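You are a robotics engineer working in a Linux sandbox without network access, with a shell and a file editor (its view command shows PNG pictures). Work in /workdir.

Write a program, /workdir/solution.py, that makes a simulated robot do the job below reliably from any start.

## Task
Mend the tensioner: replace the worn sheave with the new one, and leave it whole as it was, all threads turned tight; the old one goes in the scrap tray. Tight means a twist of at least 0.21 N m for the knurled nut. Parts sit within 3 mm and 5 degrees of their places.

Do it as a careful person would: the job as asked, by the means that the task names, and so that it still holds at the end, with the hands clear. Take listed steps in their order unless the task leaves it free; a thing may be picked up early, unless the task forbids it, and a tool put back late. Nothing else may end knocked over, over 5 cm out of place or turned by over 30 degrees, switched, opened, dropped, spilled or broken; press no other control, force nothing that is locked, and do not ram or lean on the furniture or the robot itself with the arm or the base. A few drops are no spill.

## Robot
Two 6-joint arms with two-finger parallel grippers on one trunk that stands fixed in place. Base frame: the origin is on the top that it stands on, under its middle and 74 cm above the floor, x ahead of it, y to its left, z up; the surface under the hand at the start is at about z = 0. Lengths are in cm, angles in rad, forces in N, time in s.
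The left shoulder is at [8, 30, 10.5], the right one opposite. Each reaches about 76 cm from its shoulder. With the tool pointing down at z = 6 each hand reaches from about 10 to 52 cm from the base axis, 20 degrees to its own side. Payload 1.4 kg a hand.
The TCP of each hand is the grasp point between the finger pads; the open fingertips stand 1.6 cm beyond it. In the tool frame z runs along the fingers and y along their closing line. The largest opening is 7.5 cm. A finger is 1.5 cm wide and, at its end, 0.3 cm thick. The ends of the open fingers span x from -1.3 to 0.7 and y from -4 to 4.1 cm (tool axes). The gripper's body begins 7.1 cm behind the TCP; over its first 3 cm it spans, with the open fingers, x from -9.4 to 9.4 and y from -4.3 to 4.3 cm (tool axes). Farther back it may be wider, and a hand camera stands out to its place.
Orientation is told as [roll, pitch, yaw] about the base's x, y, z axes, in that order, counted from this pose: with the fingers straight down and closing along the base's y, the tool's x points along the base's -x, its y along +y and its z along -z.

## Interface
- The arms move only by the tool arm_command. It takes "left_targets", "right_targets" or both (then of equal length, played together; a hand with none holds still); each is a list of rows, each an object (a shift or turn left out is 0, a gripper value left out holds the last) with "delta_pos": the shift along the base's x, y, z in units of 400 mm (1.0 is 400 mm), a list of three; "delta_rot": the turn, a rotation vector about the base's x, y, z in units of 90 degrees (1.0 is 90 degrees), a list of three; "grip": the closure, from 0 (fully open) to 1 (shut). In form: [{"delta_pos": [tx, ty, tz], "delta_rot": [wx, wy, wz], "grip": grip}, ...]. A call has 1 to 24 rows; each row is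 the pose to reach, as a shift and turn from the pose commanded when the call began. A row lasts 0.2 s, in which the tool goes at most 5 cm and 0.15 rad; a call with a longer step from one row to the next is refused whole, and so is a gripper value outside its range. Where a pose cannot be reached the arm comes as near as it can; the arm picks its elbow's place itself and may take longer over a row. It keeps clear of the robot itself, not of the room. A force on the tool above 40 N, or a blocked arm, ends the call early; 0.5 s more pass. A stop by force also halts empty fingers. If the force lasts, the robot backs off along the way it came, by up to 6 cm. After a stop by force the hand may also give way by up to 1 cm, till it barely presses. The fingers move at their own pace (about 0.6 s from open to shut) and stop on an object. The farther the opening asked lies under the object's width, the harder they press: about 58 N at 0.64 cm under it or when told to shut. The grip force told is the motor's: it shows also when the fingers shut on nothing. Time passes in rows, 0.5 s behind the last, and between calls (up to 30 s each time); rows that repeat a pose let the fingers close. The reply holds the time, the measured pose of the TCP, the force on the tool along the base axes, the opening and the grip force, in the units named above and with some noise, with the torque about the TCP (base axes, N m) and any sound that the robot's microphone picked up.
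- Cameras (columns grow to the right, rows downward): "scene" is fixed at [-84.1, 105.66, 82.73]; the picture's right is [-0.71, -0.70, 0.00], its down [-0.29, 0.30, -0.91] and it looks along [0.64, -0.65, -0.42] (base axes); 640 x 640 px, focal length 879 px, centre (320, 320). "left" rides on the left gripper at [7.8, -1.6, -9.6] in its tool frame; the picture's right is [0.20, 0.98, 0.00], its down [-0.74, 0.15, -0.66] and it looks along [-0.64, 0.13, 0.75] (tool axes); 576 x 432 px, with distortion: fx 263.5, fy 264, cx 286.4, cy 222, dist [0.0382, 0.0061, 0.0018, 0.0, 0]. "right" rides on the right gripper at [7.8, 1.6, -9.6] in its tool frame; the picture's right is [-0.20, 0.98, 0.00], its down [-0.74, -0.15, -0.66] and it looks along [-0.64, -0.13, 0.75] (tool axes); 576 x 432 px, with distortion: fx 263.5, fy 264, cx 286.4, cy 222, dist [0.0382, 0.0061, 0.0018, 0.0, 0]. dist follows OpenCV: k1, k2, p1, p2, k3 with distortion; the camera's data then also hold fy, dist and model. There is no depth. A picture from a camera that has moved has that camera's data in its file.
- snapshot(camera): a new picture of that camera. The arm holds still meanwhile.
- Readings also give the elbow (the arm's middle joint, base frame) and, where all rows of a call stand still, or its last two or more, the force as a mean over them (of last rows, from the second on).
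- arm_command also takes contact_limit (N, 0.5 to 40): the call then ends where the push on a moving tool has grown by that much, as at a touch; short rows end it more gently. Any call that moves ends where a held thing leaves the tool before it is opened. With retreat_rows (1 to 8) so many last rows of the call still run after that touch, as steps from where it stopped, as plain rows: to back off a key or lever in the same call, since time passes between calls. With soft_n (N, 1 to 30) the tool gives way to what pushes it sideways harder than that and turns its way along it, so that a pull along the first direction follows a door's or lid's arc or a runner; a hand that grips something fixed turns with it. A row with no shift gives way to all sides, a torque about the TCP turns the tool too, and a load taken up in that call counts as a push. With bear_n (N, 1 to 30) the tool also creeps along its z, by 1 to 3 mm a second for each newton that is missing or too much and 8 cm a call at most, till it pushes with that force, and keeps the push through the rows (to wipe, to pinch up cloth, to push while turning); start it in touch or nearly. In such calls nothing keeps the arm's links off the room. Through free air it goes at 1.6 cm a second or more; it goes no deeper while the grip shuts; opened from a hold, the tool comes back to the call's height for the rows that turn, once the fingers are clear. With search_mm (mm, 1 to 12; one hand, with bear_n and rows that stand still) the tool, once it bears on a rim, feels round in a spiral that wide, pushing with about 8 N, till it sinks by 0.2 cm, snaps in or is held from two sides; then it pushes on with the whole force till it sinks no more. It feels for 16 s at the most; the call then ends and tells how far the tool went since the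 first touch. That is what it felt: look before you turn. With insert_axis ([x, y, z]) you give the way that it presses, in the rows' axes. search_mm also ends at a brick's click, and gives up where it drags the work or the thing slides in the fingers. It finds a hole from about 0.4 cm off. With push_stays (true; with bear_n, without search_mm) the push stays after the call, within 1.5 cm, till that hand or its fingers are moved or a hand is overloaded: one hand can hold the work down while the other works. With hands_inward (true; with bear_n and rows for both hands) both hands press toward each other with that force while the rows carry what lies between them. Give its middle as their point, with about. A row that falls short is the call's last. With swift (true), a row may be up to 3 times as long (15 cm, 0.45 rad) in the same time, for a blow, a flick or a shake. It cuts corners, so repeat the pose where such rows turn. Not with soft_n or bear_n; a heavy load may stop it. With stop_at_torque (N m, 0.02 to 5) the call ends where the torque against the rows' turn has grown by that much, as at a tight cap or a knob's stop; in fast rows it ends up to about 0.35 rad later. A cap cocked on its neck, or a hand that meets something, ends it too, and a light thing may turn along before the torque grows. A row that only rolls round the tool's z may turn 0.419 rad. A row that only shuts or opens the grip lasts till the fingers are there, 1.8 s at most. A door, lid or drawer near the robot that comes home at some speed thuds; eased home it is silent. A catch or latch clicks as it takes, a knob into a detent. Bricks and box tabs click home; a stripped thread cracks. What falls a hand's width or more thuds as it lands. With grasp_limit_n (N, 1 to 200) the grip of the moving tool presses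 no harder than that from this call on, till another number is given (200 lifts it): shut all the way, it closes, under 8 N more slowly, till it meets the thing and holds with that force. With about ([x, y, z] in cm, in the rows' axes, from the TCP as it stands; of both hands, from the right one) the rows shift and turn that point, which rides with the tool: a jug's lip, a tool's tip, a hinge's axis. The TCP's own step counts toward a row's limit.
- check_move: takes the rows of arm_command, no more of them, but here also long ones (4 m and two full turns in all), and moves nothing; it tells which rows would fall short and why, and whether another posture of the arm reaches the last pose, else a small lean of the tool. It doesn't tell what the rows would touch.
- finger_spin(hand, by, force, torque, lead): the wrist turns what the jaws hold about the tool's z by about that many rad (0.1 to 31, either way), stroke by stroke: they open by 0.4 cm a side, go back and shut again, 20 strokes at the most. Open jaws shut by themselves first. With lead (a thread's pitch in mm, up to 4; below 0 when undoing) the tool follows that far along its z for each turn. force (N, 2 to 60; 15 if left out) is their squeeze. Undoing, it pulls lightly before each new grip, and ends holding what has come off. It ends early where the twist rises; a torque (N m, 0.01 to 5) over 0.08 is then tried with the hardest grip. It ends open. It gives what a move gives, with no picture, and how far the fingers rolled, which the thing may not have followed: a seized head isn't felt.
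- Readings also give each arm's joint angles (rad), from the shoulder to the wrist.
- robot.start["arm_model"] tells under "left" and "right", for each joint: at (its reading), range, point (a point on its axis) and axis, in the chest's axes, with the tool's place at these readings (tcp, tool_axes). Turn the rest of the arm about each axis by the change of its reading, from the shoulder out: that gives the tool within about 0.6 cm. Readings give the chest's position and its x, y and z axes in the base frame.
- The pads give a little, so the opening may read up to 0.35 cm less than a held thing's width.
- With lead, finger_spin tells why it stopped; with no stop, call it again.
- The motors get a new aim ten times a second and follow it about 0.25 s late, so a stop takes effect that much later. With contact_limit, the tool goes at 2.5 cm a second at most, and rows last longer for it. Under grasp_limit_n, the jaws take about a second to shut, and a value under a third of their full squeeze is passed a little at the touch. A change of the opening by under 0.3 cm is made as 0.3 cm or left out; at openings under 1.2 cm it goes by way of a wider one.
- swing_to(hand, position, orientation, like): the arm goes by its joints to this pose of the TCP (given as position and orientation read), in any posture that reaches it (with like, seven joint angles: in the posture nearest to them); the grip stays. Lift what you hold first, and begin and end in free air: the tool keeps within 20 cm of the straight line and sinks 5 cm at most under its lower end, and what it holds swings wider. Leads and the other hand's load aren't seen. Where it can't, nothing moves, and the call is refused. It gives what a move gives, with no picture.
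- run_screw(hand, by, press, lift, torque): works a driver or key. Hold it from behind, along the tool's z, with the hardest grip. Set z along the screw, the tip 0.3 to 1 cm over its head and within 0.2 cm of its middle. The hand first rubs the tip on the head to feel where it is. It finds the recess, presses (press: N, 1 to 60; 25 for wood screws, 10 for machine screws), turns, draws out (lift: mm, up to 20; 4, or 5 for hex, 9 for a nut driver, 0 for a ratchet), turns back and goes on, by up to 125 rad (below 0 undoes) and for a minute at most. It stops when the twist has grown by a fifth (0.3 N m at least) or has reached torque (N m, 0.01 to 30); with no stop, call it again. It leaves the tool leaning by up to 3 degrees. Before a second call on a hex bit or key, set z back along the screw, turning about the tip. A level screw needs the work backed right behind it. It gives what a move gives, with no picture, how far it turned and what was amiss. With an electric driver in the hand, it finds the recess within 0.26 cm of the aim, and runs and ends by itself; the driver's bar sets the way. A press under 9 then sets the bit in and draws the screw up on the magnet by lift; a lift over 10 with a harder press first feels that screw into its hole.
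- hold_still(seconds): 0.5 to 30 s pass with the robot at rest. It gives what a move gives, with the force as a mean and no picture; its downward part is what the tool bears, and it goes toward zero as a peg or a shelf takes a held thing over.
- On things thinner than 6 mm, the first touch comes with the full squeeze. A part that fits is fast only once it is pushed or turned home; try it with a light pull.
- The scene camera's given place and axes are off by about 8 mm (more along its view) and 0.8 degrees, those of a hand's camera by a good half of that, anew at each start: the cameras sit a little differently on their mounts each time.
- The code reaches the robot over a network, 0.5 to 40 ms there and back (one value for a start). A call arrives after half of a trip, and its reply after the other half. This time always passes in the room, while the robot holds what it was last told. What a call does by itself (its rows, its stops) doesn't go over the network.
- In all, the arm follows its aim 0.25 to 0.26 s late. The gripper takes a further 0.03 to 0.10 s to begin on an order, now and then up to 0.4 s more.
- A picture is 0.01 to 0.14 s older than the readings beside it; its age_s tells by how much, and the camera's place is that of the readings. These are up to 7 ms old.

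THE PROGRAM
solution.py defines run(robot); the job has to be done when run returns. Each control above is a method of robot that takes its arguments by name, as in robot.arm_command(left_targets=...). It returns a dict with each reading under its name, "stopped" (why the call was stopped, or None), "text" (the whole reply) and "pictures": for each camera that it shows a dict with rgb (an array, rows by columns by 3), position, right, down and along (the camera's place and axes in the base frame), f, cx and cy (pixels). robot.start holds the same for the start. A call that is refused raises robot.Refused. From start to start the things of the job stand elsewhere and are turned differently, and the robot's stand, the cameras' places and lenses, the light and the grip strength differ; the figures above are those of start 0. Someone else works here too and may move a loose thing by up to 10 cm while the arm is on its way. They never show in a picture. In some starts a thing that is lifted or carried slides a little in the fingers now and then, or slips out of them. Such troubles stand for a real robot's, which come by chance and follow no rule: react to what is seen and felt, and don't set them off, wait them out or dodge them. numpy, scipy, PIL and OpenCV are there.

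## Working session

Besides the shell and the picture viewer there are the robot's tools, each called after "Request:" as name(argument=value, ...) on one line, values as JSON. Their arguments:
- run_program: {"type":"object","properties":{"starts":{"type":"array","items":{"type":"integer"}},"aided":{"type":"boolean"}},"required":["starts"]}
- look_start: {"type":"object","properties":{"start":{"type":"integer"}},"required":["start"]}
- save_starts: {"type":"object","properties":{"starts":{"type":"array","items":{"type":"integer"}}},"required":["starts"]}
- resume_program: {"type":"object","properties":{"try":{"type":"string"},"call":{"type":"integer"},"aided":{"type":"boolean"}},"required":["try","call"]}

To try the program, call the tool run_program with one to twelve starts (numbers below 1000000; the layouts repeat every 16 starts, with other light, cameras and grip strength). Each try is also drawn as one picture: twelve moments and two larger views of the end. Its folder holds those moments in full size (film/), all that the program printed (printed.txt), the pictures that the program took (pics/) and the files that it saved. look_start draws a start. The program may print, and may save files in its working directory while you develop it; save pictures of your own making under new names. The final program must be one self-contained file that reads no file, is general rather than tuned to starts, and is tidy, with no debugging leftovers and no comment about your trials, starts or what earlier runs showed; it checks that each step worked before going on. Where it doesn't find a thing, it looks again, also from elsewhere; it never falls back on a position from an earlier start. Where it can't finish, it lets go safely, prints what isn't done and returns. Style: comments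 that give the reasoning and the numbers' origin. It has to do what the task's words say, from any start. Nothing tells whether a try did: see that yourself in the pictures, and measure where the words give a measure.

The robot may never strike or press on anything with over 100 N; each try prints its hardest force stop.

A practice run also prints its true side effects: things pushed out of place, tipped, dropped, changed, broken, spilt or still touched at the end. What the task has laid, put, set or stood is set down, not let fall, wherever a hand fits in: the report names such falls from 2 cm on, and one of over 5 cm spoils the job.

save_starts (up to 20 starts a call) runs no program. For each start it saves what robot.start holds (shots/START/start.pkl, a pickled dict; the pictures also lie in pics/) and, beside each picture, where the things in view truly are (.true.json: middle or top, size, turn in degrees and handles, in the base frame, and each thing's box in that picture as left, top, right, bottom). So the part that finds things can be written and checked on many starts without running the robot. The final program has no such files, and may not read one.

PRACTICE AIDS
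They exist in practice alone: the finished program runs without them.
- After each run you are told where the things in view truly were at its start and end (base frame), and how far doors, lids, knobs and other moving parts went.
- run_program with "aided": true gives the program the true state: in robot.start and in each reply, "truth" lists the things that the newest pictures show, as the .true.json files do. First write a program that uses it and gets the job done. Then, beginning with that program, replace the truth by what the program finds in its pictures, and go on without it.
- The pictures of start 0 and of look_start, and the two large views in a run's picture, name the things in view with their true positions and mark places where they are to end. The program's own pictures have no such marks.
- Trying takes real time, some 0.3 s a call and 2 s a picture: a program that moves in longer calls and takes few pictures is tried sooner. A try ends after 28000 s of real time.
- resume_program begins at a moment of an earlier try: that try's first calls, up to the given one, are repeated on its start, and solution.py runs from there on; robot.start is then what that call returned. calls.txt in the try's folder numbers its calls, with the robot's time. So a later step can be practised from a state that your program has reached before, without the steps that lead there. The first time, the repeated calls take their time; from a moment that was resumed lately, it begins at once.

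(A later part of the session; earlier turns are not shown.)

```bash
cd /workdir; cat src/f_*.py
```

```text
# ---------------------------------------------------------------- the job
CROSS_Z = 12.2      # things travel at this height: the nuts' tops (10.9), the arm's sag (0.6) and 0.7 to spare
TILTS = np.array([8, 14, 20]) * DEG     # a leaning hand reaches farther: 40, 45 and 49 cm at that height
SPINS = np.array([0, 30, -30, 60, -60, 90, -90]) * DEG
PRESS = 0.35        # an aim this far below a touch presses with 4 N
TIGHT = 0.38        # N m over the joints' friction: 0.21 asked, plus four times the reading's noise
PARK, SCRAP, SEAT = 'on the bench', 'in the scrap tray', 'on the tensioner'


class Job:
    def __init__(self, robot):
        self.arms = [Arm(robot, 'right'), Arm(robot, 'left')]
        self.bench = Bench()
        self.todo = ['find the tensioner', 'mend it']

    # -- getting about
    def rise(self, arm):
        """Goes straight up until the fingers and what they hold clear everything."""
        low = (arm.pose @ arm.held.pose)[2, 3] if arm.held else arm.pose[2, 3] - TIP
        if low < CROSS_Z - 0.7:
            arm.go(raised(arm.pose, CROSS_Z - low))

    def rest(self, arm):
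        if not arm.resting:
            self.rise(arm)
            arm.cross(arm.outlook(-25 * DEG * arm.inward, 22))
            arm.resting = True

    def travel(self, arm, T, opening=None):
        for other in self.arms:
            if other is not arm:
                self.rest(other)
        arm.resting = False
        self.rise(arm)
        arm.cross(T, opening)

    def settle(self, arm, wanted, tolerance, *free):
        """Brings the hand to the pose that `wanted` gives, which may change with each picture."""
        for _ in range(4):
            for _ in range(4):      # friction swallows the first corrections
                if arm.off(wanted()) > 0.7 * tolerance:
                    arm.steer(wanted())
            self.watch(arm, *free)
            if arm.off(wanted()) < tolerance:
                return
        if arm.off(wanted()) > 0.5:
            raise Mishap('the hand does not get to its place')

    def watch(self, arm, *free):
        """Looks, and makes sure that the held part and the free things are where they should be."""
        self.bench.look(arm, *free)
        if arm.held and arm.opening < arm.held.kind.width - 0.8:
            raise Mishap(f'the {arm.held.name} has left the fingers')
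        for thing in free:
            if not thing.seen and not thing.mounted:
                raise Mishap(f'the {thing.name} is not where it was')

    # -- finding things
    def outlooks(self, arm):
        """Views that cover all that a hand reaches, the middle of the bench first."""
        return [arm.outlook(heading * DEG * arm.inward, radius)
                for heading, radius in ((68, 16), (28, 16), (-12, 16), (-50, 16), (-20, 28), (20, 28), (55, 28))]

    def outlook_on(self, arm, point, short):
        """A view from `short` cm before a point."""
        heading = np.clip(arm.heading(point) * arm.inward, -80 * DEG, 72 * DEG) * arm.inward     # short of the mast
        return arm.outlook(heading, np.clip(arm.radius(point) - short, 16, 33))

    def find_tensioner(self, arm):
        """Gives the hand's position as seen from the tensioner, and as read."""
        near = [self.outlook_on(arm, self.bench.plate.pose[:, 3], short) for short in (8, 14) if self.bench.things]
        for T in near + self.outlooks(arm):
            self.travel(arm, T, 7.5)
            seen = self.bench.spot_tensioner(arm)
            arm.fit_mount()
            if seen is not None:
                return seen, arm.read[:2, 3]
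        raise Mishap('the tensioner is nowhere to be seen')

    def survey(self):
        """Finds the tensioner, and learns each arm's errors on it while looking round. Gives the worn sheave."""
        bench = self.bench
        self.find_tensioner(self.arms[0])
        bench.anchor(*zip(*[self.find_tensioner(arm) for arm in self.arms]))
        sheaves = [t for stack in bench.stacks for t in stack[::2]]
        brown = np.zeros(len(sheaves))
        for arm in self.arms[::-1]:
            for T in [self.outlook_on(arm, bench.plate.pose[:, 3], short) for short in (16, 8)] + self.outlooks(arm)[:3]:
                self.travel(arm, T)
                self.glance(arm)
                brown += bench.brownness(arm, sheaves)
        DBG.note('brown', brown)
        if brown.max() < 10:
            raise Mishap('no sheave looks worn')
        worn = sheaves[brown.argmax()]
        worn.name, worn.kind = 'worn sheave', WORN
        return worn

    def glance(self, arm):
        self.bench.look(arm)
        self.bench.note_bare(arm)

    def search(self, thing):
        """Looks for a missing thing: round its last place, then everywhere."""
        views = [(arm, T) for arm in self.arms for T in self.outlooks(arm)]
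        if thing.last is not None:
            point = thing.last[:, 3]
            views = [(arm, self.outlook_on(arm, point, short)) for arm in self.nearest(point) for short in (4, 12)] + views
        for arm, T in views:
            if thing.pose is None:
                self.travel(arm, T)
                self.glance(arm)
        if thing.pose is None:
            raise Mishap(f'the {thing.name} is nowhere to be seen')

    # -- planning
    def nearest(self, point):
        return sorted(self.arms, key=lambda arm: arm.radius(point))

    def stances(self, arm, thing, grip, pose, any_yaw=False):
        """Turnings of the thing at a pose in which the hand, with this grip, has reach and room."""
        yaws = arm.heading(pose[:, 3]) - yaw_of(grip) + SPINS if any_yaw or thing.kind.round else [yaw_of(pose)]
        skin = hand_skin(thing.kind.opening)
        for yaw in yaws:
            turned = at(*pose[:3, 3], yaw)
            hand = turned @ grip
            points = np.concatenate([apply(raised(hand, dz), skin) for dz in (0, 3, 6)])
            if (ROBOT.distance(points).min() > 0.7 and self.bench.clearance(points, thing) > 0.15
                    and arm.reaches(hand) and arm.reaches(at_height(turned, CROSS_Z) @ grip)):
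                yield turned

    def way(self, thing, start, goal):
        """An arm, grip and stance to take the thing at `start` such that it can be put at `goal`, if one is given."""
        ends = [start] if goal is None else [goal, start]
        for arm in sorted(self.arms, key=lambda arm: max(arm.radius(pose[:, 3]) for pose in ends)):
            for tilt, flip in product(TILTS, [0] if thing.kind.round else [0, np.pi]):
                grip = at(0, 0, 0, flip) @ thing.kind.grip(tilt)
                for pose in ends:
                    stance = next(self.stances(arm, thing, grip, pose), None)
                    if stance is None:
                        break
                else:
                    return arm, grip, stance
        return None

    def parking(self, arm, thing, grip, goal):
        """A free place on the bench, near the arm's side of the tensioner, from which the thing can go on to `goal`."""
        bench, kind = self.bench, thing.kind
        towards = arm.foot - thing.seat[:2, 3]
        best = thing.seat[:2, 3] + 14 * towards / norm(towards)
        spots = GROUND[::4, ::4][bench.bare[::4, ::4]]
        for x, y in spots[np.argsort(np.linalg.norm(spots - best, axis=1))]:
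            if bench.clearance(np.array([(x, y, 0.6)]), thing) < kind.half.min() + 2.5:
                continue
            for pose in self.stances(arm, thing, grip, at(x, y), any_yaw=True):
                outline = apply(pose, kind.skin)
                if (bench.clearance(outline, thing) > 2.5 and ROBOT.distance(outline).min() > 1.5
                        and bench.is_bare(kind, pose) and self.way(thing, pose, goal)):
                    return pose
                if kind.round:
                    break
        raise Mishap(f'there is no room for the {thing.name}')

    # -- taking
    def take(self, thing, arm, grip, stance):
        thing.pose = stance

        def above(dz):
            return lambda: raised(thing.pose, dz) @ grip

        self.travel(arm, at_height(stance, CROSS_Z) @ grip, thing.kind.opening)
        if stance[2, 3] + 6 < CROSS_Z:
            arm.go(above(6)())
        self.watch(arm, thing)
        self.settle(arm, above(2.2), 0.25, thing)
        self.settle(arm, above(0), 0.15, thing)
        if thing.kind is NUT and thing.mounted:
            self.unscrew(arm, thing, grip)
        else:
            self.shut(arm, thing)
        # The closing fingers have centred and squared the part.
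        pose = inv(arm.pose) @ thing.pose
        square = inv(grip)
        square[[0, 2], 3] = pose[[0, 2], 3]
        thing.pose, thing.mounted, arm.held = square, False, thing
        arm.go(raised(arm.pose, 2.5), 0.4)
        self.rise(arm)
        self.watch(arm)

    def shut(self, arm, thing):
        arm.grip(0)
        if abs(arm.opening - thing.kind.width + 0.1) > 0.45:
            arm.grip(thing.kind.opening)
            raise Mishap(f'the fingers missed the {thing.name}')

    # -- putting
    def holding(self, arm, pose):
        """The hand's pose that has the held part at a pose."""
        return pose @ inv(arm.held.pose)

    def lower(self, arm, z):
        """Aims the held part straight down at a height, looks, and gives the height that it has come to."""
        arm.steer(raised(arm.pose, z - (arm.pose @ arm.held.pose)[2, 3]), 0.3)
        self.watch(arm)
        return (arm.pose @ arm.held.pose)[2, 3]

    def let_go(self, arm, mounted):
        thing = arm.held
        arm.send([arm.read])        # a pressing hand would spring down as it opens
        arm.grip(thing.kind.opening)
        thing.pose, thing.mounted, arm.held = upright(arm.pose @ thing.pose), mounted, None

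    def set_down(self, arm, goal, *free):
        """Puts the held part on the bench or, with that among the free things, in the tray."""
        thing = arm.held
        self.travel(arm, self.holding(arm, at_height(goal(), CROSS_Z)))
        arm.go(self.holding(arm, raised(goal(), 6)))
        self.watch(arm, *free)
        self.settle(arm, lambda: self.holding(arm, raised(goal(), 4)), 0.4, *free)
        self.settle(arm, lambda: self.holding(arm, raised(goal(), 1)), 0.3)
        floor = goal()[2, 3]
        if self.lower(arm, floor - PRESS) > floor + 0.35:
            raise Mishap(f'something is under the {thing.name}')
        self.let_go(arm, False)
        thing.pose = at_height(thing.pose, floor)
        arm.go(raised(arm.pose, 4.5), 0.7)
        self.watch(arm, thing)

    def wiggle(self, arm):
        """Feels round with the pressed part: 0.45 cm outdoes the joints' friction and a miss of 0.15."""
        centre = arm.aim
        radii = 0.45 * np.minimum(np.arange(2, 24) / 16, 1)
        arm.send([moved(centre, np.r_[r * np.cos(0.9 * k), r * np.sin(0.9 * k), 0, 0, 0, 1.2 * DEG * np.sin(2.1 * k)])
                  for k, r in enumerate(radii)] + [centre] * 2)
        self.watch(arm)
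        return (arm.pose @ arm.held.pose)[2, 3]

    def enter(self, arm, seat):
        """Gets the held part onto its post. The bores leave 0.12 cm, less than the joints' friction, which
        however repeats: so after a miss the same dip is made again, shifted by what it missed."""
        mouth = arm.held.kind.mouth
        if mouth + 1.1 < STUD_TOP:
            self.settle(arm, lambda: self.holding(arm, at_height(seat, STUD_TOP + 0.7)), 0.2)
        self.settle(arm, lambda: self.holding(arm, at_height(seat, max(mouth + 1.1, 0))), 0.08)
        for dip in range(8):
            above = arm.aim
            if self.lower(arm, mouth - 0.6) < mouth:
                return
            miss = gap(arm.pose @ arm.held.pose, seat) * (1, 1, 0, 1, 1, 1)
            DBG.note('missed by', miss)
            if (dip % 2 or norm(miss[:2]) < 0.08) and self.wiggle(arm) < mouth:
                return
            arm.line(moved(above, miss), 0.4)
        raise Mishap(f'the {arm.held.name} does not go on its post')

    def mount(self, arm, seat):
        thing, home = arm.held, seat[2, 3]
        self.travel(arm, self.holding(arm, at_height(seat, CROSS_Z)))
        self.watch(arm)
        self.enter(arm, seat)
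        if thing.kind is NUT:
            self.screw_on(arm, thing)
        else:
            z = self.lower(arm, home - PRESS)
            for _ in range(3):
                if z > home + 0.2:
                    self.lower(arm, home - PRESS)
                    z = self.wiggle(arm)
            if z > home + 0.2:
                raise Mishap(f'the {thing.name} sticks on its post')
            self.let_go(arm, True)
            thing.pose = seat
        arm.go(raised(arm.pose, 3), 0.7)
        self.watch(arm, thing)
        if not thing.seen or abs(thing.pose[2, 3] - home) > 0.2:
            raise Mishap(f'the {thing.name} is not down on its seat')
        thing.pose = thing.seat

    # -- the nuts
    def round_nut(self, arm, nut, grip, spin, dz=0.):
        """The hand's pose on the nut, turned about the stud. The hand leans, so the wrist alone can't do this."""
        return at(*nut.seat[:2, 3], nut.pose[2, 3] + dz, arm.heading(nut.seat[:, 3]) + spin) @ grip

    def span(self, arm, nut, grip):
        """How far to either side the hand can turn the nut, even at the stud's top."""
        dz = STUD_TOP + 0.4 - nut.pose[2, 3]
        for span in np.array([92, 80, 65, 50]) * DEG:
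            if all(arm.reaches(self.round_nut(arm, nut, grip, side * span, dz)) for side in (-1, 1)):
                return span
        return 35 * DEG

    def stroke(self, arm, nut, grip, end, dz, **options):
        """Turns the hand about the stud: swiftly, unless it is to stop at a torque."""
        start, step = arm.spin(arm.pose), (8 if options else 16) * DEG
        spins = np.linspace(start, end, int(abs(end - start) / step) + 2)[1:]
        aims = [arm.as_read(self.round_nut(arm, nut, grip, spin, dz)) for spin in spins]
        return arm.send(aims + aims[-1:], **options or {'swift': True})

    def regrip(self, arm, nut, grip, spin, sag):
        """Takes the nut anew at another spin. Gives the sag, by which strokes have to be aimed too high."""
        if arm.opening < NUT.opening - 0.5:
            arm.grip(NUT.opening)
        self.stroke(arm, nut, grip, spin, sag)
        low = self.round_nut(arm, nut, grip, spin)[2, 3] - arm.pose[2, 3]
        if abs(low) > 0.15:
            sag = np.clip(sag + low, -0.3, 1.)
            arm.go(self.round_nut(arm, nut, grip, spin, sag))
        self.shut(arm, nut)
        return sag

    def unscrew(self, arm, nut, grip):
        """Ends with the freed nut in the fingers. Its thread is 6 turns of 0.125 cm long."""
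        span, sag = self.span(arm, nut, grip), 0.2
        self.stroke(arm, nut, grip, -span / 2, sag)
        self.watch(arm)
        for _ in range(int(9 * np.pi / span)):
            sag = self.regrip(arm, nut, grip, -span, sag)
            if nut.pose[2, 3] < NUT_Z + 0.5:
                self.stroke(arm, nut, grip, span, sag)
            else:
                # A nut that is pressed jams at the thread's end, so the last turns lift a little.
                # Then a pull of 9 N tells whether it is off.
                z = arm.pose[2, 3]
                self.stroke(arm, nut, grip, span, sag + 0.2, stop_at_torque=0.3)
                spin = arm.spin(arm.pose)
                arm.go(self.round_nut(arm, nut, grip, spin, sag + 0.9), 0.25)
                if arm.pose[2, 3] > z + 0.4:
                    nut.pose = upright(arm.pose @ inv(grip))
                    return
                arm.go(self.round_nut(arm, nut, grip, spin, sag))
            self.watch(arm, nut)
            DBG.note('nut z', nut.pose[2, 3])
        arm.grip(NUT.opening)
        raise Mishap(f'the {nut.name} does not come off')

    def screw_on(self, arm, nut):
        """Runs the held nut, which sits on the stud's end, down and tightens it. Ends with open fingers."""
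        grip, held = NUT.grip(np.arccos(-arm.pose[2, 2])), inv(nut.pose)
        held = at(0, 0, 0, -yaw_of(held)) @ held
        nut.pose, nut.mounted, arm.held = at_height(nut.seat, (arm.pose @ nut.pose)[2, 3]), True, None
        span, sag, friction = self.span(arm, nut, grip), 0.2, []
        self.stroke(arm, nut, held, -span, -0.3, stop_at_torque=0.3)
        for _ in range(int(10 * np.pi / span)):
            self.watch(arm, nut)
            DBG.note('nut z', nut.pose[2, 3], arm.torque)
            sag = self.regrip(arm, nut, grip, span, sag)
            left = nut.pose[2, 3] - NUT_Z
            press = 0.45 if left > 0.55 else 0.1        # till the thread has surely caught
            if self.stroke(arm, nut, grip, -span, sag - press, **{'stop_at_torque': 0.15} if left < 0.2 else {}):
                friction.append(abs(arm.torque))
                continue
            self.watch(arm, nut)
            if nut.pose[2, 3] < NUT_Z + 0.15 and self.tighten(arm, nut, grip, sag, np.median(friction or [0.1])):
                arm.go(self.round_nut(arm, nut, grip, arm.spin(arm.pose), sag))
                arm.grip(NUT.opening)
                return
        arm.grip(NUT.opening)
        raise Mishap(f'the {nut.name} does not run down')

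    def tighten(self, arm, nut, grip, sag, friction):
        """The twist grows by 0.08 N m in 3 degrees, and the fingers would slip at 0.75."""
        self.regrip(arm, nut, grip, 20 * DEG, sag)
        twists = [0]
        for spin in np.arange(17, -20, -3) * DEG:
            arm.send([arm.as_read(self.round_nut(arm, nut, grip, spin, sag))] * 2)
            twists.append(arm.torque - friction)
            DBG.note('twist', arm.torque, friction)
            if np.mean(twists[-2:]) > TIGHT:
                return True
        return np.mean(twists[-5:]) > 0.28      # weak fingers slip sooner; five readings leave less doubt

    # -- whole moves
    def goal(self, thing, place):
        return at_height(self.bench.tray.pose, TRAY_FLOOR) if place is SCRAP else thing.seat

    def carry(self, thing, place):
        """One leg of a part's way. Tells whether it has arrived; if no one hand can do it, it is put down between them."""
        bench = self.bench
        arm = next((arm for arm in self.arms if arm.held is thing), None)
        for missing in [thing] + [bench.tray] * (place is SCRAP):
            if missing.pose is None:
                self.search(missing)
        goal = self.goal(thing, place)
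        if arm is None:
            way = (place is not PARK and self.way(thing, thing.pose, goal)) or self.way(thing, thing.pose, None)
            if not way:
                raise Mishap(f'no hand can get at the {thing.name}')
            arm = way[0]
            self.take(thing, *way)
        grip = inv(thing.pose)
        stance = None if place is PARK else next(self.stances(arm, thing, grip, goal), None)
        if stance is None:
            spot = self.parking(arm, thing, grip, goal)
            self.set_down(arm, lambda: spot)
            return place is PARK
        if place is SEAT:
            self.mount(arm, stance)
            return True
        self.set_down(arm, lambda: at(*bench.tray.pose[:2, 3], TRAY_FLOOR, yaw_of(stance)), bench.tray)
        return True

    def bring(self, thing, place):
        for _ in range(8):
            try:
                if self.carry(thing, place):
                    return
            except Mishap as mishap:
                print(f'Trying again: {mishap}.')
                self.recover()
        raise Mishap(f'the {thing.name} could not be put {place}')

    def recover(self):
        for arm in self.arms:
            if arm.held and arm.opening < arm.held.kind.width - 0.8:
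                arm.held.lose(upright(arm.pose @ arm.held.pose))
                arm.held = None

    def mend(self):
        bench = self.bench
        worn = self.survey()
        for thing in (bench.new, bench.tray):
            self.search(thing)
        bench.new.seat = worn.seat
        stack = next(stack for stack in bench.stacks if worn in stack)
        above = bench.nuts + [bench.bar] + stack[:stack.index(worn):-1]
        steps = [(t, PARK) for t in above] + [(worn, SCRAP)] + [(t, SEAT) for t in [bench.new] + above[::-1]]
        self.steps(steps)

    def steps(self, steps):
        while steps:
            self.todo = [f'put the {thing.name} {place}' for thing, place in steps]
            DBG.step(self, steps)
            self.bring(*steps.pop(0))
        self.todo = []
        for arm in self.arms:
            self.rest(arm)


def run(robot):
    job = Job(robot)
    try:
        job.mend()
    except Mishap as mishap:
        print(f'Given up: {mishap}. Not done: {"; ".join(job.todo)}.')
```

```bash
cd /workdir; ls dev; for f in dev/mk.sh dev/mkx.sh dev/ed.py dev/sum.sh dev/last.sh dev/zoom.py dev/bias.py dev/pairs.py; do echo "=== $f"; cat $f; done; ls dev/*dbg* 2>/dev/null; ls runs | tail -12
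```

```text
base.py
bias.py
cal1.pkl
cal1.py
cal2.pkl
cal2.py
cal3.pkl
cal3.py
cal4.py
dbg.py
ed.py
err1.py
err2.py
ev1.py
exp4.py
explore1.py
explore2.py
explore3.py
kin.py
last.sh
main.py
mk.sh
mkx.sh
mont.py
off.py
paint.py
pairs.py
rough.py
src_old
sum.sh
tri.py
vis0.py
zoom.py
=== dev/mk.sh
#!/bin/sh
# usage: mk.sh [checkpoint [steps]]
cd /workdir
cat src/a_geometry.py dev/dbg.py src/b_vision.py src/c_shapes.py src/d_arm.py src/e_bench.py src/f_job.py > solution.py
cat >> solution.py <<EOT

_run=run
def run(robot):
    robot=Spy(robot)
    try:
        if not '$1': return _run(robot)
        job, steps = DBG.resume(robot, '$1')
        job.steps(steps${2:+[:$2]})
    except Exception:
        print(traceback.format_exc())
    finally:
        _p('END real',round(time.time()-DBG.t0),'cpu',round(time.process_time()))
EOT
python -c "compile(open('solution.py').read(),'s','exec')"
=== dev/mkx.sh
#!/bin/sh
# usage: mkx.sh experiment.py  (defines exp(robot))
cd /workdir
cat src/a_geometry.py dev/dbg.py src/b_vision.py src/c_shapes.py src/d_arm.py src/e_bench.py src/f_job.py $1 > solution.py
cat >> solution.py <<EOT

def run(robot):
    try: exp(Spy(robot))
    except Exception: print(traceback.format_exc())
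EOT
python -c "compile(open('solution.py').read(),'s','exec')"
=== dev/ed.py
def sub(p,old,new):
    p='/workdir/src/'+p; s=open(p).read(); assert s.count(old)==1,(p,old,s.count(old)); open(p,'w').write(s.replace(old,new))
def between(p,a,b,new):
    p='/workdir/src/'+p; s=open(p).read(); i=s.index(a); j=s.index(b,i); open(p,'w').write(s[:i]+new+s[j:])
A,B,C,D,E,F='a_geometry.py b_vision.py c_shapes.py d_arm.py e_bench.py f_job.py'.split()
=== dev/sum.sh
#!/bin/sh
# usage: sum.sh runnumber : one line per event
for d in /workdir/runs/$1_*; do echo "== $(basename $d) grip $(grep -o ' w [23]\.[0-9]* [0-9.]*' $d/log.txt | awk '$3>20{print $3; exit}') $(grep END $d/log.txt)"; grep -E 'STEP|!!!|missed by|twist' $d/log.txt | awk '/^STEP/{s=$0; sub(/STEP /,"",s); sub(/ real.*/,"",s); next} /twist/{t=t" "$2; f=$3; next} {if(s){print "  @"s; s=""}; print "     "substr($0,1,170)} END{print "  twists"t" f="f}'; done
=== dev/last.sh
#!/bin/sh
d=$(ls -d /workdir/runs/* | tail -1); echo $d; cat $d/log.txt
=== dev/zoom.py
# zoom.py run look...  : enlarged overlay round the held thing (or picture centre)
exec(open('/workdir/dev/off.py').read())
run='/workdir/runs/'+sys.argv[1]; LL={L['n']:L for L in looks(run)}; out=[]
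for n in map(int,sys.argv[2:]):
    L=LL[n]; v=view_of(run,L); bs=bodies_of(L); bs[-2].used=True
    E=Edges(v,[b.in_camera(L['pose'],L['mount']) for b in bs],[i for i,b in enumerate(bs) if b.used])
    off,found=E.measure(v,3)
    c=v.pixels(apply(inv(L['mount']),[0,0,1.2])); h=int(os.environ.get('H',65)); sc=520/(2*h); o=np.round(c-h).astype(int)
    im=np.clip(v.rgb*170,0,255).astype(np.uint8)[o[1]:o[1]+2*h,o[0]:o[0]+2*h,::-1]
    im=(255*(im/255)**.7).astype(np.uint8); im=cv2.resize(im,None,fx=sc,fy=sc,interpolation=cv2.INTER_CUBIC)
    for u,nn,d,g in zip(E.uv,E.normal,off,found):
        q=lambda p:tuple(np.round(((p-o+.5)*sc-.5)*16).astype(int))
        cv2.circle(im,q(u),24,(0,255,0) if g else (255,0,255),-1,cv2.LINE_AA,4)
        if g: cv2.line(im,q(u),q(u+nn*d),(0,255,255),1,cv2.LINE_AA,4)
    cv2.putText(im,str(n),(5,20),0,.7,(255,255,255),2); out.append(im)
while len(out)%3: out.append(0*out[0])
cv2.imwrite('/workdir/pics/m.png',np.vstack([np.hstack(out[i:i+3]) for i in range(0,len(out),3)]))
=== dev/bias.py
# estimated minus true place of held / lying parts, in the tensioner's frame, along the hand's heading
exec(open('/workdir/dev/off.py').read())
NAMES={'SHEAVE':'sheave','WORN':'worn sheave','SPACER':'shaft spacer','NUT':'knurled nut','BAR':'tie bar'}
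def truth_frame(Ls):
    for L in Ls:
        s=[t['centre'] for t in L['truth'] or [] if t['name']=='sheave' and abs(t['centre'][2]-3)<.1]
        if len(s)==2: return np.r_[np.mean(s,0)[:2],0]
def errors(run):
    Ls=looks(run); c=truth_frame(Ls)
    for L in Ls:
        W=L['things'][0]['pose']; H=inv(W)@L['pose']
        for t in L['things']:
            if t['kind'] not in NAMES or t['mounted'] or t['matched']<.5*t['expected'] or t['expected']<20: continue
            P=(H@t['pose']) if t['held'] else inv(W)@t['pose']
            if norm(P[:3,3]-H[:3,3])>4.5: continue
            mid=apply(P,[0,0,globals()[t['kind']].height/2])
            tr=[x for x in L['truth'] or [] if x['name']==NAMES[t['kind']] and norm(np.array(x['centre'])-c-mid)<1.5]
            if tr: yield L,t,turn(-yaw_of(H)*UP)@(mid-(np.array(tr[0]['centre'])-c)),norm(P[:2,3]),tr[0]
if __name__=='__main__':
    for run in sys.argv[1:]:
        R={}
        for L,t,e,d,tr in errors(run):
            if t['held'] and d<7 or not t['held']: R.setdefault((t['kind'],'held' if t['held'] else 'lying',L['arm'][0]),[]).append(e)
        print(run)
        for k in sorted(R): print('  ',*k,len(R[k]),np.median(R[k],0),np.std(R[k],0))
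=== dev/pairs.py
exec(open('/workdir/dev/off.py').read())
names='TABLE BLUE YELLOW BROWN RED BRASS BLACK STEEL GREY FINGER HOLE'.split()
R={}
for run in sys.argv[1:]:
    for L in looks(run)[8::2]:
        fx=[t for t in L['things'] if t['mounted']]; e=sum(t['expected'] for t in fx)
        if sum(t['matched'] for t in fx)<.7*e or any(t['held'] and t['kind']=='SPACER' for t in L['things']): continue
        v=view_of(run,L); bs=bodies_of(L)
        E=Edges(v,[b.in_camera(L['pose'],L['mount']) for b in bs],[i for i,b in enumerate(bs) if b.used])
        off,found=E.measure(v,3)
        for b,loc,i,o,d,g in zip(E.body,E.local,E.inner,E.outer,off,found):
            t=L['things'][b]; k=t['kind'].replace('WORN','SHEAVE')
            if k in('SHEAVE','SPACER','NUT'): key=(k,round(np.hypot(*loc[:2]),2),round(loc[2],2) if min(abs(loc[2]-z) for z in globals()[k].solid.cylinders[:,2:4].ravel())<1e-4 else -1)
            elif k=='PLATE':
                r=np.hypot(loc[0],abs(loc[1])-5.5); key=(k,round(r,2),round(loc[2],2) if min(abs(loc[2]-z) for z in PLATE.solid.cylinders[:,2:4].ravel())<1e-4 else -1) if r<1 else (k,9,0)
            else: key=(k,0,0)
            dist=norm(apply(bs[b].in_camera(L['pose'],L['mount'])[1],loc))
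            if dist<24: R.setdefault(key+(names[i],names[o]),[]).append((g,d,d*dist/264))
for k in sorted(R):
    x=np.array(R[k]); g=x[:,0]>0
    if len(x)>60: print(*k,'n',len(x),'found %.2f'%g.mean(),'off px %.2f sd %.2f cm %.3f'%(np.median(x[g,1]),1.48*np.median(abs(x[g,1]-np.median(x[g,1]))),np.median(x[g,2])) if g.sum()>5 else '')
dev/dbg.py
024_start6
024_start7
024_start8
024_start9
025_start0
026_start0
027_start0
028_start0
029_start0
030_start2
030_start7
030_start8
```

```bash
cd /workdir; cat dev/dbg.py; echo ======; cat dev/off.py; echo =====; cat dev/ev1.py; ls runs/030_start2 | head -30; du -sh runs; df -h /workdir | tail -1
```

```text
import pickle, os, time, sys, traceback
np.set_printoptions(suppress=True, linewidth=220, precision=2)
_say=print
_log=open('log.txt','a')
def print(*a,**k): _say(*a,**k); _say('!!!',*a,**k,file=_log,flush=True)
def _p(*a,**k): _say(*a,**k,file=_log,flush=True)
class DBG:
    n=0; last=None; base=0; reply=None; t0=time.time()
    @staticmethod
    def fit(view,edges,off,found,seen): DBG.last=(view,edges,off,found,seen)
    @staticmethod
    def draw(tag='',sc=1.5,path=None):
        view,e,off,found,seen=DBG.last
        im=cv2.resize(np.clip(view.rgb*view.white,0,255).astype(np.uint8)[:,:,::-1],None,fx=sc,fy=sc,interpolation=cv2.INTER_CUBIC)
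        for u,s,n,o,g in zip(e.uv,seen,e.normal,off,found):
            p=s-n*o
            q=tuple(np.round(((p+.5)*sc-.5)*16).astype(int))
            cv2.circle(im,q,16,((0,255,0) if abs(o)<1.2 else (255,255,0)) if g else (255,0,255),-1,cv2.LINE_AA,4)
        if path: cv2.imwrite(path,im); return
        os.makedirs('fit',exist_ok=True)
        cv2.imwrite(f'fit/{DBG.n:03d}_{tag}.jpg',im,[cv2.IMWRITE_JPEG_QUALITY,80]); DBG.n+=1
    @staticmethod
    def call(arm): return DBG.base+getattr(arm.robot,'_n',0)
    @staticmethod
    def extra(r): return [l for l in r['text'].split('\n') if not (l.startswith(('t:','left_','right_','chest')) or 'joints allow' in l)]
    @staticmethod
    def sent(arm,r,T,options):
        x=gap(T,arm.read); P=arm.pose
        _p(f"   [{DBG.call(arm)}] t={r['t']} {arm.name[0]} pos",P[:3,3],'spin',round(np.degrees(arm.spin(P))),'lag',x[:3],np.degrees(x[3:]).round(1),'F',np.array(r[arm.name+'_ft_force']),'w',arm.opening,r[arm.name+'_finger_force'],options or '',r['stopped'] or '',DBG.extra(r) or '')
    @staticmethod
    def look(arm,pose,left,bodies,free):
        s=gap(arm.pose,pose); DBG.draw(arm.name[0]+str(DBG.call(arm)))
        fixed=[b for t,b in bodies.items() if t.mounted]
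        K={id(v):k for k,v in globals().items() if isinstance(v,Kind)}
        with open('looks.pkl','ab') as f: pickle.dump(dict(n=DBG.n-1,shot=DBG.shots-1,call=DBG.call(arm),arm=arm.name,pose=pose,prior=arm.pose,doubt=arm.doubt,read=arm.read,joints=arm.joints,mount=arm.mount,opening=arm.opening,truth=DBG.reply.get('truth'),
            things=[dict(name=t.name,kind=K[id(t.kind)],before=t.pose,pose=b.pose,held=b.carried,mounted=t.mounted,spread=b.spread,matched=b.matched,expected=b.expected) for t,b in bodies.items()]),f)
        _p(f'  look {DBG.n-1} [{DBG.call(arm)}] {arm.name[0]} pos',pose[:3,3],'surprise',s[:3],np.degrees(s[3:]).round(1),'sd',np.sqrt(np.diag(left))[:3].max().round(2),f'{sum(b.matched for b in fixed)}/{sum(b.expected for b in fixed)}',
           *[f'| {t.name} {b.matched}/{b.expected} {(pose@b.pose if b.carried else b.pose)[:3,3]}'+(f' ax {np.degrees((pose@b.pose)[:2,2]).round(1)} in {b.pose[:3,3]}' if b.carried else '')+('' if t.kind.round else f' yaw {np.degrees(yaw_of(pose@b.pose if b.carried else b.pose)):.1f}') for t,b in bodies.items() if b.spread is not None])
    @staticmethod
    def spot(arm,thing,pose,body):
        DBG.draw('spot'); _p(f'  spot {DBG.n-1}',thing.name,pose[:3,3],'->',body.pose[:3,3],f'yaw {np.degrees(yaw_of(body.pose)):.0f} {body.matched}/{body.expected}')
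    @staticmethod
    def note(*a): _p('      ',*a)
    @staticmethod
    def step(job,steps):
        n=DBG.call(job.arms[0])-1
        _p('STEP',steps[0][0].name,steps[0][1],'call',n,'real',round(time.time()-DBG.t0),'cpu',round(time.process_time()))
        th=job.bench.things; K={id(v):k for k,v in globals().items() if isinstance(v,Kind)}
        d=dict(call=n,W=job.bench.plate.pose,bare=job.bench.bare,things=[{**t.__dict__,'kind':K[id(t.kind)]} for t in th],steps=[(th.index(t),p) for t,p in steps],
               arms=[{k:v for k,v in a.__dict__.items() if k not in('robot','view','held')} for a in job.arms])
        pickle.dump(d,open(f'ck_{n}.pkl','wb'))
    @staticmethod
    def resume(robot,path):
        d=pickle.load(open('/workdir/runs/'+path,'rb')); job=Job.__new__(Job); job.arms=[]; DBG.base=d['call']
        for v in d['arms']:
            a=Arm.__new__(Arm); a.__dict__.update(v); a.robot=robot; a.held=None; job.arms.append(a)
        b=job.bench=Bench(); b.assemble(d['W']); b.bare=d['bare']
        for t,v in zip(b.things,d['things']): t.__dict__.update({**v,'kind':globals()[v['kind']]})
        P={p:p for p in(PARK,SCRAP,SEAT)}
        return job,[(b.things[i],P[p]) for i,p in d['steps']]
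class Spy:
    def __init__(s,r): s._r=r
    def __getattr__(s,k): return getattr(s._r,k)
    def snapshot(s,**k):
        r=DBG.reply=s._r.snapshot(**k); DBG.shots=getattr(DBG,'shots',0)+1
        old=getattr(DBG,'truth',{}); DBG.truth=old; new=[]
        for t in r.get('truth') or []:
            if 'centre' in t:
                key=(t['name'],tuple(t['centre']),t['tilt'])
                if key not in old: old[key]=1; new.append(f"{t['name']} {t['centre']} y{t['yaw']} t{t['tilt']}")
        if new: _p('      truth:','; '.join(new))
        return r
======
import pickle,glob,sys,os,json
_cwd=os.getcwd(); os.chdir('/tmp')
exec(''.join(open('/workdir/'+f).read() for f in ['src/a_geometry.py','dev/dbg.py','src/b_vision.py','src/c_shapes.py','src/d_arm.py','src/e_bench.py','src/f_job.py']))
os.chdir(_cwd); print=_say
@lru_cache(None)
def shots(run): return sorted((f[:-4] for f in glob.glob(run+'/pics/*.png') if not os.path.basename(f).startswith('000')),key=lambda f:int(os.path.basename(f).split('_')[0]))
def picture(run,shot):
    b=shots(run)[shot]; d=json.load(open(b+'.json')); d['rgb']=cv2.imread(b+'.png')[:,:,::-1]; return d
def looks(run):
    out=[]
    with open(run+'/looks.pkl','rb') as f:
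        while True:
            try: out.append(pickle.load(f))
            except EOFError: return out
def view_of(run,L): return View(picture(run,L['shot']))
def bodies_of(L,key='pose'):
    return [Body(globals()[t['kind']].solid,t[key],t['held'],t['spread'],t['mounted'] or t['spread'] is not None) for t in L['things']]+[Body(s,np.eye(4),True,used=False) for s in hand_solids(round(L['opening'],1))]
=====
# offline evaluation of colours: edge shares on the tensioner, and spotting of tray / new sheave
exec(open('/workdir/dev/off.py').read())
NEW=np.array([[0,0,-.15,.008,.014,.3],[-.19,-.28,-.85,.06,.07,.33],[.09,.29,-.45,.025,.07,.28],[.10,.18,-.9,.025,.035,.28],[.47,.24,-.95,.11,.07,.3],[.08,.2,-.55,.05,.06,.42],
 [.02,.03,-1.7,.06,.07,.4],[-.007,-.03,-.65,.018,.03,.4],[-.01,-.033,-.7,.01,.022,.33],[.003,0,-1.2,.02,.025,.3],[.1,.24,-1.65,.06,.1,.45]])
OLD=PAINT.copy()
def run_eval(P,label,runs):
    PAINT[:]=P; A=[];TR=[];SH=[]
    for run in runs:
        Ls=[L for L in looks(run) if L['doubt'][0,0]<3.9 and any(t['name']=='right nut' for t in L['things'])]
        truth={}
        for L in looks(run):
            for t in L['truth'] or []:
                if t['name']=='scrap tray': truth['tray']=t
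                if t['name']=='sheave' and t['centre'][2]<1.5: truth['new']=t
        seen=set()
        for L in Ls:
            if L['shot'] in seen or len(seen)>11: continue
            fx=[t for t in L['things'] if t['mounted']]; e=sum(t['expected'] for t in fx)
            if e>60 and sum(t['matched'] for t in fx)<.6*e: continue
            if np.abs(gap(L['prior'],L['pose'])[:3]).max()>1.5: continue
            seen.add(L['shot'])
            L['things']=fx
            for t in fx:
                if t['name'] in('right upper sheave','worn sheave'): t['kind']='WORN'
            v=view_of(run,L); bs=bodies_of(L)
            pose,_=fit(v,L['pose'],L['doubt'],L['mount'],bs,FINE)
            A.append([(b.matched,b.expected) for b in bs[:len(fx)]])
            for b in bs: b.used=False
            known=[b.in_camera(pose,L['mount']) for b in bs+[Body(ROBOT,np.eye(4))]]
            for key,kind,out in(('tray',TRAY,TR),('new',SHEAVE,SH)):
                for p in sightings(v,pose@L['mount'],known,kind,0):
                    b=Body(kind.solid,p,spread=2*LYING); fit(v,pose,np.eye(6)*1e-8,L['mount'],[b]+bs,WIDE[1:])
                    d=norm(b.pose[:2,3]-truth[key]['centre'][:2]); dy=0 if kind.round else abs(wrap(yaw_of(b.pose)-truth[key]['yaw']*DEG,np.pi))/DEG
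                    out.append((int(run.split('start')[1]),L['shot'],d,dy,b.matched,b.expected,share([b])))
    A=np.array(A).sum(0); print(label,'shares',(A[:,0]/A[:,1]).round(2),'all',(A[:,0].sum()/A[:,1].sum()).round(3))
    for n,R in(('tray',np.array(TR)),('new',np.array(SH))):
        good=(R[:,2]<1.3)&(R[:,3]<10); bad=R[:,2]>2.5
        print('  ',n,'good',good.sum(),'share pct',np.percentile(R[good,6],[5,25,50,75]),'bad',bad.sum(),'top',np.sort(R[bad,6])[::-1][:6],'best per start',np.array([R[good&(R[:,0]==s),6].max(initial=0) for s in np.unique(R[:,0])]))
    return np.array(TR),np.array(SH)
if __name__=='__main__':
    runs=sorted(glob.glob('/workdir/runs/024_*'))
    run_eval({'old':OLD,'new':NEW}[sys.argv[1]],sys.argv[1],runs)
calls.txt
ck_131.pkl
ck_223.pkl
ck_251.pkl
ck_276.pkl
ck_301.pkl
ck_334.pkl
ck_378.pkl
ck_41.pkl
film
film.png
fit
log.txt
looks.pkl
pics
printed.txt
solution.py
850M	runs
/dev/vda        252G  2.7G   79G   4% /
```

```bash
cd /workdir; awk '/^STEP right upper spacer on the tens/{p=1} /^STEP tie bar on the tens/{p=0} p' runs/030_start2/log.txt | cut -c1-230 | sed 's/| plate.*//' | head -70
```

```text
STEP right upper spacer on the tensioner call 334 real 296 cpu 25
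   [336] t=484.6 r pos [ 30.94 -10.59  13.54] spin 0 lag [ 0.01  0.1  -0.16] [ 0.2 -0.1 -0. ] F [-0.3 -0.5 -2.1] w 5.22 0.0   
   [337] t=486.7 r pos [ 23.75 -21.85  14.  ] spin -1 lag [0.12 0.36 0.01] [ 0.4 -0.5  0.2] F [-0.4  1.5 -1.1] w 4.29 0.1   
   [338] t=488.4 r pos [ 23.57 -22.24   8.09] spin 0 lag [-0.07 -0.04  0.29] [ 0.3 -0.3 -0.1] F [-0.5  0.7  1.2] w 4.29 0.1   
  look 141 [339] r pos [ 23.51 -22.18   8.1 ] surprise [ 0.01  0.02 -0.05] [0.1 0.  0.1] sd 0.03 152/178 | tie bar 42/54 [ 16.17 -11.94  -0.  ] yaw 61.0 | scrap tray 40/100 [ 23.38 -33.9   -0.  ] yaw 74.3 | right nut 46/49 [ 20.03
   [340] t=490.5 r pos [ 23.79 -22.17   3.97] spin 0 lag [ 0.02 -0.01  0.3 ] [ 0.5 -0.3 -0.4] F [-0.3 -0.5  1. ] w 4.29 0.1   
  look 142 [341] r pos [ 23.77 -22.15   4.01] surprise [-0.01  0.02 -0.01] [0.2 0.  0.1] sd 0.03 103/133 | tie bar 45/45 [ 16.17 -11.89  -0.  ] yaw 61.0 | scrap tray 51/119 [ 23.38 -33.91  -0.  ] yaw 74.4 | right nut 58/60 [ 20.01
   [342] t=492.2 r pos [ 23.65 -22.17   1.71] spin 0 lag [0.01 0.02 0.23] [ 0.6 -0.1 -0.2] F [-0.6 -0.7  1.8] w 4.29 0.1   
  look 143 [343] r pos [ 23.65 -22.23   1.84] surprise [-0.01 -0.08  0.07] [-0.1 -0.1 -0.1] sd 0.04 69/85 | tie bar 31/31 [ 16.1  -11.92  -0.  ] yaw 61.0 | scrap tray 58/131 [ 23.68 -34.04  -0.  ] yaw 74.3 | right nut 68/68 [ 19.9
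   [344] t=493.3 r pos [ 23.65 -22.31   1.79] spin 0 lag [ 0.02 -0.02  0.24] [ 0.2 -0.2 -0.3] F [-1.  -0.7  0.5] w 2.55 56.3   
   [345] t=495.5 r pos [ 23.6  -22.4    4.17] spin 0 lag [-0.06 -0.08 -0.12] [-0.1  0.1 -0. ] F [-0.1  0.7 -2.1] w 2.55 55.9   
   [346] t=497.6 r pos [ 23.58 -22.5   13.91] spin 0 lag [-0.03 -0.1  -0.09] [ 0.1 -0.2  0. ] F [-0.8  0.9 -0.6] w 2.55 56.1   
      truth: shaft spacer [23.1, -22.0, 12.5] y-103.0 t0
  look 144 [347] r pos [ 23.61 -22.38  13.84] surprise [ 0.01  0.03 -0.04] [0.1 0.2 0.1] sd 0.04 208/282 | tie bar 33/49 [ 16.09 -11.89  -0.  ] yaw 60.2 | scrap tray 41/80 [ 23.41 -33.87  -0.  ] yaw 74.5 | right nut 36/40 [ 20.02 
   [348] t=499.9 r pos [ 30.72 -11.07  14.19] spin 0 lag [ 0.03 -0.25  0.09] [ 0.  -0.4 -0.8] F [-2.7 -2.5 -1.8] w 2.55 55.7   
      truth: shaft spacer [30.5, -10.9, 13.0] y-90.0 t2
  look 145 [349] r pos [ 30.81 -11.15  14.28] surprise [ 0.08 -0.04  0.04] [ 0.   0.1 -0.2] sd 0.03 326/375 | tie bar 0/0 [ 16.09 -11.89  -0.  ] yaw 60.2 | scrap tray 0/0 [ 23.41 -33.87  -0.  ] yaw 74.5 | right nut 0/0 [ 20.02 -17
   [350] t=501.2 r pos [ 30.56 -10.84  13.36] spin 0 lag [-0.04 -0.11  0.17] [ 0.1 -0.2  0.1] F [ 0.1 -1.1  1. ] w 2.55 56.2   
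      truth: shaft spacer [30.2, -10.6, 12.1] y-88.0 t3
  look 146 [351] r pos [ 30.58 -10.83  13.4 ] surprise [ 0.11 -0.05  0.04] [ 0.   0.1 -0.1] sd 0.02 326/377 | tie bar 0/0 [ 16.09 -11.89  -0.  ] yaw 60.2 | scrap tray 0/0 [ 23.41 -33.87  -0.  ] yaw 74.5 | right nut 0/0 [ 20.02 -17
   [352] t=502.9 r pos [ 30.59 -10.87  11.23] spin 0 lag [-0.06 -0.09  0.26] [ 0.1 -0.   0.4] F [0.3 1.5 0.8] w 2.55 56.7   
      truth: shaft spacer [30.2, -10.6, 10.0] y-89.0 t3
  look 147 [353] r pos [ 30.56 -10.79  11.24] surprise [ 0.08  0.01 -0.  ] [ 0.   0.3 -0.1] sd 0.02 336/409 | tie bar 3/3 [ 16.1  -11.87  -0.  ] yaw 60.4 | scrap tray 0/0 [ 23.41 -33.87  -0.  ] yaw 74.5 | right nut 0/0 [ 20.02 -17
   [354] t=504.0 r pos [ 30.51 -10.83  10.78] spin 0 lag [-0.1   0.03 -0.13] [-0.3  0.6  0.3] F [1.8 1.3 1.2] w 2.55 55.5   
   [355] t=504.9 r pos [ 30.53 -10.86  11.29] spin 0 lag [-0.11  0.08 -0.08] [-0.   0.3  0.2] F [-0.2  0.5 -1.2] w 2.55 55.7   
      truth: shaft spacer [30.1, -10.6, 10.1] y-89.0 t1
  look 148 [356] r pos [ 30.48 -10.83  11.34] surprise [0.07 0.02 0.03] [0.  0.3 0.1] sd 0.02 314/396 | tie bar 0/0 [ 16.09 -11.89  -0.  ] yaw 60.2 | scrap tray 0/0 [ 23.41 -33.87  -0.  ] yaw 74.5 | right nut 0/0 [ 20.02 -17.97  -
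   [357] t=506.0 r pos [ 30.55 -10.89  11.32] spin 0 lag [-0.12  0.14  0.01] [0.3 0.2 0.2] F [-0.8 -0.7 -1.3] w 2.55 56.1   
  look 149 [358] r pos [ 30.48 -10.83  11.35] surprise [0.04 0.06 0.02] [0.  0.2 0.1] sd 0.02 312/395 | tie bar 0/0 [ 16.09 -11.89  -0.  ] yaw 60.2 | scrap tray 0/0 [ 23.41 -33.87  -0.  ] yaw 74.5 | right nut 0/0 [ 20.02 -17.97  -
   [359] t=507.1 r pos [ 30.58 -10.97  11.31] spin 0 lag [-0.09  0.13  0.08] [0.1 0.  0.3] F [-3.  -1.4 -1.8] w 2.55 56.0   
   [360] t=508.0 r pos [ 30.6  -11.01  11.29] spin 0 lag [0.   0.05 0.1 ] [ 0.  -0.1  0.3] F [-4.6 -3.6 -2.4] w 2.55 56.2   
   [361] t=509.0 r pos [ 30.53 -10.96  11.29] spin 0 lag [0.02 0.03 0.12] [ 0.1 -0.1  0.3] F [1.8 1.2 0. ] w 2.55 56.3   
      truth: shaft spacer [30.1, -10.7, 10.0] y-89.0 t1
  look 150 [362] r pos [ 30.5  -10.94  11.3 ] surprise [0.03 0.07 0.01] [-0.   0.2  0.2] sd 0.02 321/398 | tie bar 0/0 [ 16.09 -11.89  -0.  ] yaw 60.2 | scrap tray 0/0 [ 23.41 -33.87  -0.  ] yaw 74.5 | right nut 0/0 [ 20.02 -17.97
   [363] t=511.1 r pos [ 30.51 -10.96  10.17] spin 0 lag [0.   0.   0.73] [ 0.1 -0.2  0.3] F [4.7 4.4 8.3] w 2.55 55.8   
      truth: shaft spacer [30.1, -10.7, 9.0] y-89.0 t1
  look 151 [364] r pos [ 30.49 -10.93  10.24] surprise [0.   0.07 0.05] [-0.1  0.2  0.2] sd 0.02 324/416 | tie bar 4/4 [ 16.1  -11.87  -0.  ] yaw 60.4 | scrap tray 0/0 [ 23.41 -33.87  -0.  ] yaw 74.5 | right nut 0/0 [ 20.02 -17.97
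  spot 152 right upper spacer [-0.68 -0.05  2.16] -> [-0.32 -0.06  2.21] yaw -0 20/32
  spot 153 right upper spacer [-0.68 -0.05  2.16] -> [-0.09 -0.02  1.94] yaw -0 20/31
  spot 154 right upper spacer [-0.68 -0.05  2.76] -> [-0.5  -0.07  2.42] yaw 0 18/34
  spot 155 right upper spacer [-0.68 -0.05  2.76] -> [-0.19 -0.04  2.06] yaw -0 20/33
  spot 156 right upper spacer [ 0.12 -0.05  2.16] -> [0.36 0.07 1.47] yaw 0 36/62
  spot 157 right upper spacer [ 0.12 -0.05  2.16] -> [0.42 0.07 1.42] yaw -0 32/62
  spot 158 right upper spacer [ 0.12 -0.05  2.76] -> [0.31 0.07 1.53] yaw 0 35/61
  spot 159 right upper spacer [ 0.12 -0.05  2.76] -> [0.4  0.06 1.45] yaw -0 33/61
       missed by [ 0.65  0.35 -0.   -0.14  0.21  0.  ]
   [365] t=513.3 r pos [ 30.97 -10.51  11.1 ] spin 0 lag [-0.14  0.13  0.07] [ 0.2 -0.2  0.4] F [-0.6 -1.8 -2.4] w 2.55 56.0   
   [366] t=515.6 r pos [ 31.07 -10.63   9.57] spin 0 lag [-0.05  0.    0.78] [ 0.1 -0.5  0.2] F [3.2 3.5 6.4] w 2.55 55.8   
      truth: shaft spacer [30.6, -10.5, 8.3] y-88.0 t15
  look 160 [367] r pos [ 31.14 -10.53   9.59] surprise [0.09 0.14 0.05] [ 0.  -0.2  0.1] sd 0.01 360/408 | tie bar 15/15 [ 16.16 -11.9   -0.  ] yaw 60.7 | scrap tray 5/6 [ 23.38 -33.93  -0.  ] yaw 74.7 | right nut 0/0 [ 20.02 -17.
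       missed by [ 0.25  0.12 -0.    0.    0.01  0.01]
   [368] t=521.1 r pos [ 31.08 -10.53   9.5 ] spin 0 lag [-0.13  0.03  0.71] [ 0.8 -0.1  0.1] F [2.6 1.9 3.7] w 2.52 56.0   
      truth: shaft spacer [30.5, -10.5, 8.2] y-88.0 t14
  look 161 [369] r pos [ 31.14 -10.55   9.52] surprise [0.11 0.07 0.05] [ 0.2 -0.1 -0.1] sd 0.01 362/406 | tie bar 15/15 [ 16.17 -11.9   -0.  ] yaw 60.8 | scrap tray 5/5 [ 23.35 -33.9   -0.  ] yaw 74.7 | right nut 0/0 [ 20.02 -17.
   [370] t=522.7 r pos [ 31.15 -10.58   9.41] spin -1 lag [-0.11  0.01  1.44] [ 1.1 -0.6 -0. ] F [-3.8 -2.5  4.5] w 2.52 56.5   
      truth: shaft spacer [30.5, -10.5, 8.2] y-88.0 t12
  look 162 [371] r pos [ 31.12 -10.57   9.49] surprise [0.05 0.07 0.09] [ 0.2 -0.1 -0. ] sd 0.01 364/410 | tie bar 15/15 [ 16.16 -11.89  -0.  ] yaw 60.7 | scrap tray 3/5 [ 23.35 -33.9   -0.  ] yaw 74.4 | right nut 0/0 [ 20.02 -17.
  spot 163 right upper spacer [-0.16  0.06  1.56] -> [0.13 0.05 1.64] yaw 0 41/56
  spot 164 right upper spacer [-0.16  0.06  1.56] -> [0.21 0.06 1.61] yaw 0 36/49
  spot 165 right upper spacer [-0.16  0.06  2.16] -> [0.12 0.05 1.65] yaw 0 38/56
  spot 166 right upper spacer [-0.16  0.06  2.16] -> [0.13 0.05 1.66] yaw 0 34/55
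  spot 167 right upper spacer [0.64 0.06 1.56] -> [0.15 0.05 1.61] yaw 0 39/55
  spot 168 right upper spacer [0.64 0.06 1.56] -> [0.15 0.05 1.63] yaw 0 37/55
  spot 169 right upper spacer [0.64 0.06 2.16] -> [0.14 0.05 1.61] yaw 0 38/54
  spot 170 right upper spacer [0.64 0.06 2.16] -> [0.14 0.05 1.64] yaw 0 36/54
   [372] t=524.3 r pos [ 31.04 -10.56   9.25] spin -1 lag [-0.15  0.02  1.65] [ 1.1 -0.8 -0. ] F [3.  1.8 8.9] w 2.48 55.9   
      truth: shaft spacer [30.5, -10.5, 8.0] y-84.0 t3
  look 171 [373] r pos [ 31.06 -10.63   9.27] surprise [ 0.07 -0.03  0.06] [ 0.1 -0.  -0.1] sd 0.01 367/409 | tie bar 15/15 [ 16.17 -11.91  -0.  ] yaw 60.9 | scrap tray 4/5 [ 23.35 -33.89  -0.  ] yaw 74.6 | right nut 0/0 [ 20.02 -
  spot 172 right upper spacer [-0.27  0.05  1.64] -> [-0.09  0.07  1.58] yaw 0 34/56
  spot 173 right upper spacer [-0.27  0.05  1.64] -> [-0.23 -0.01  1.95] yaw 0 9/10
```

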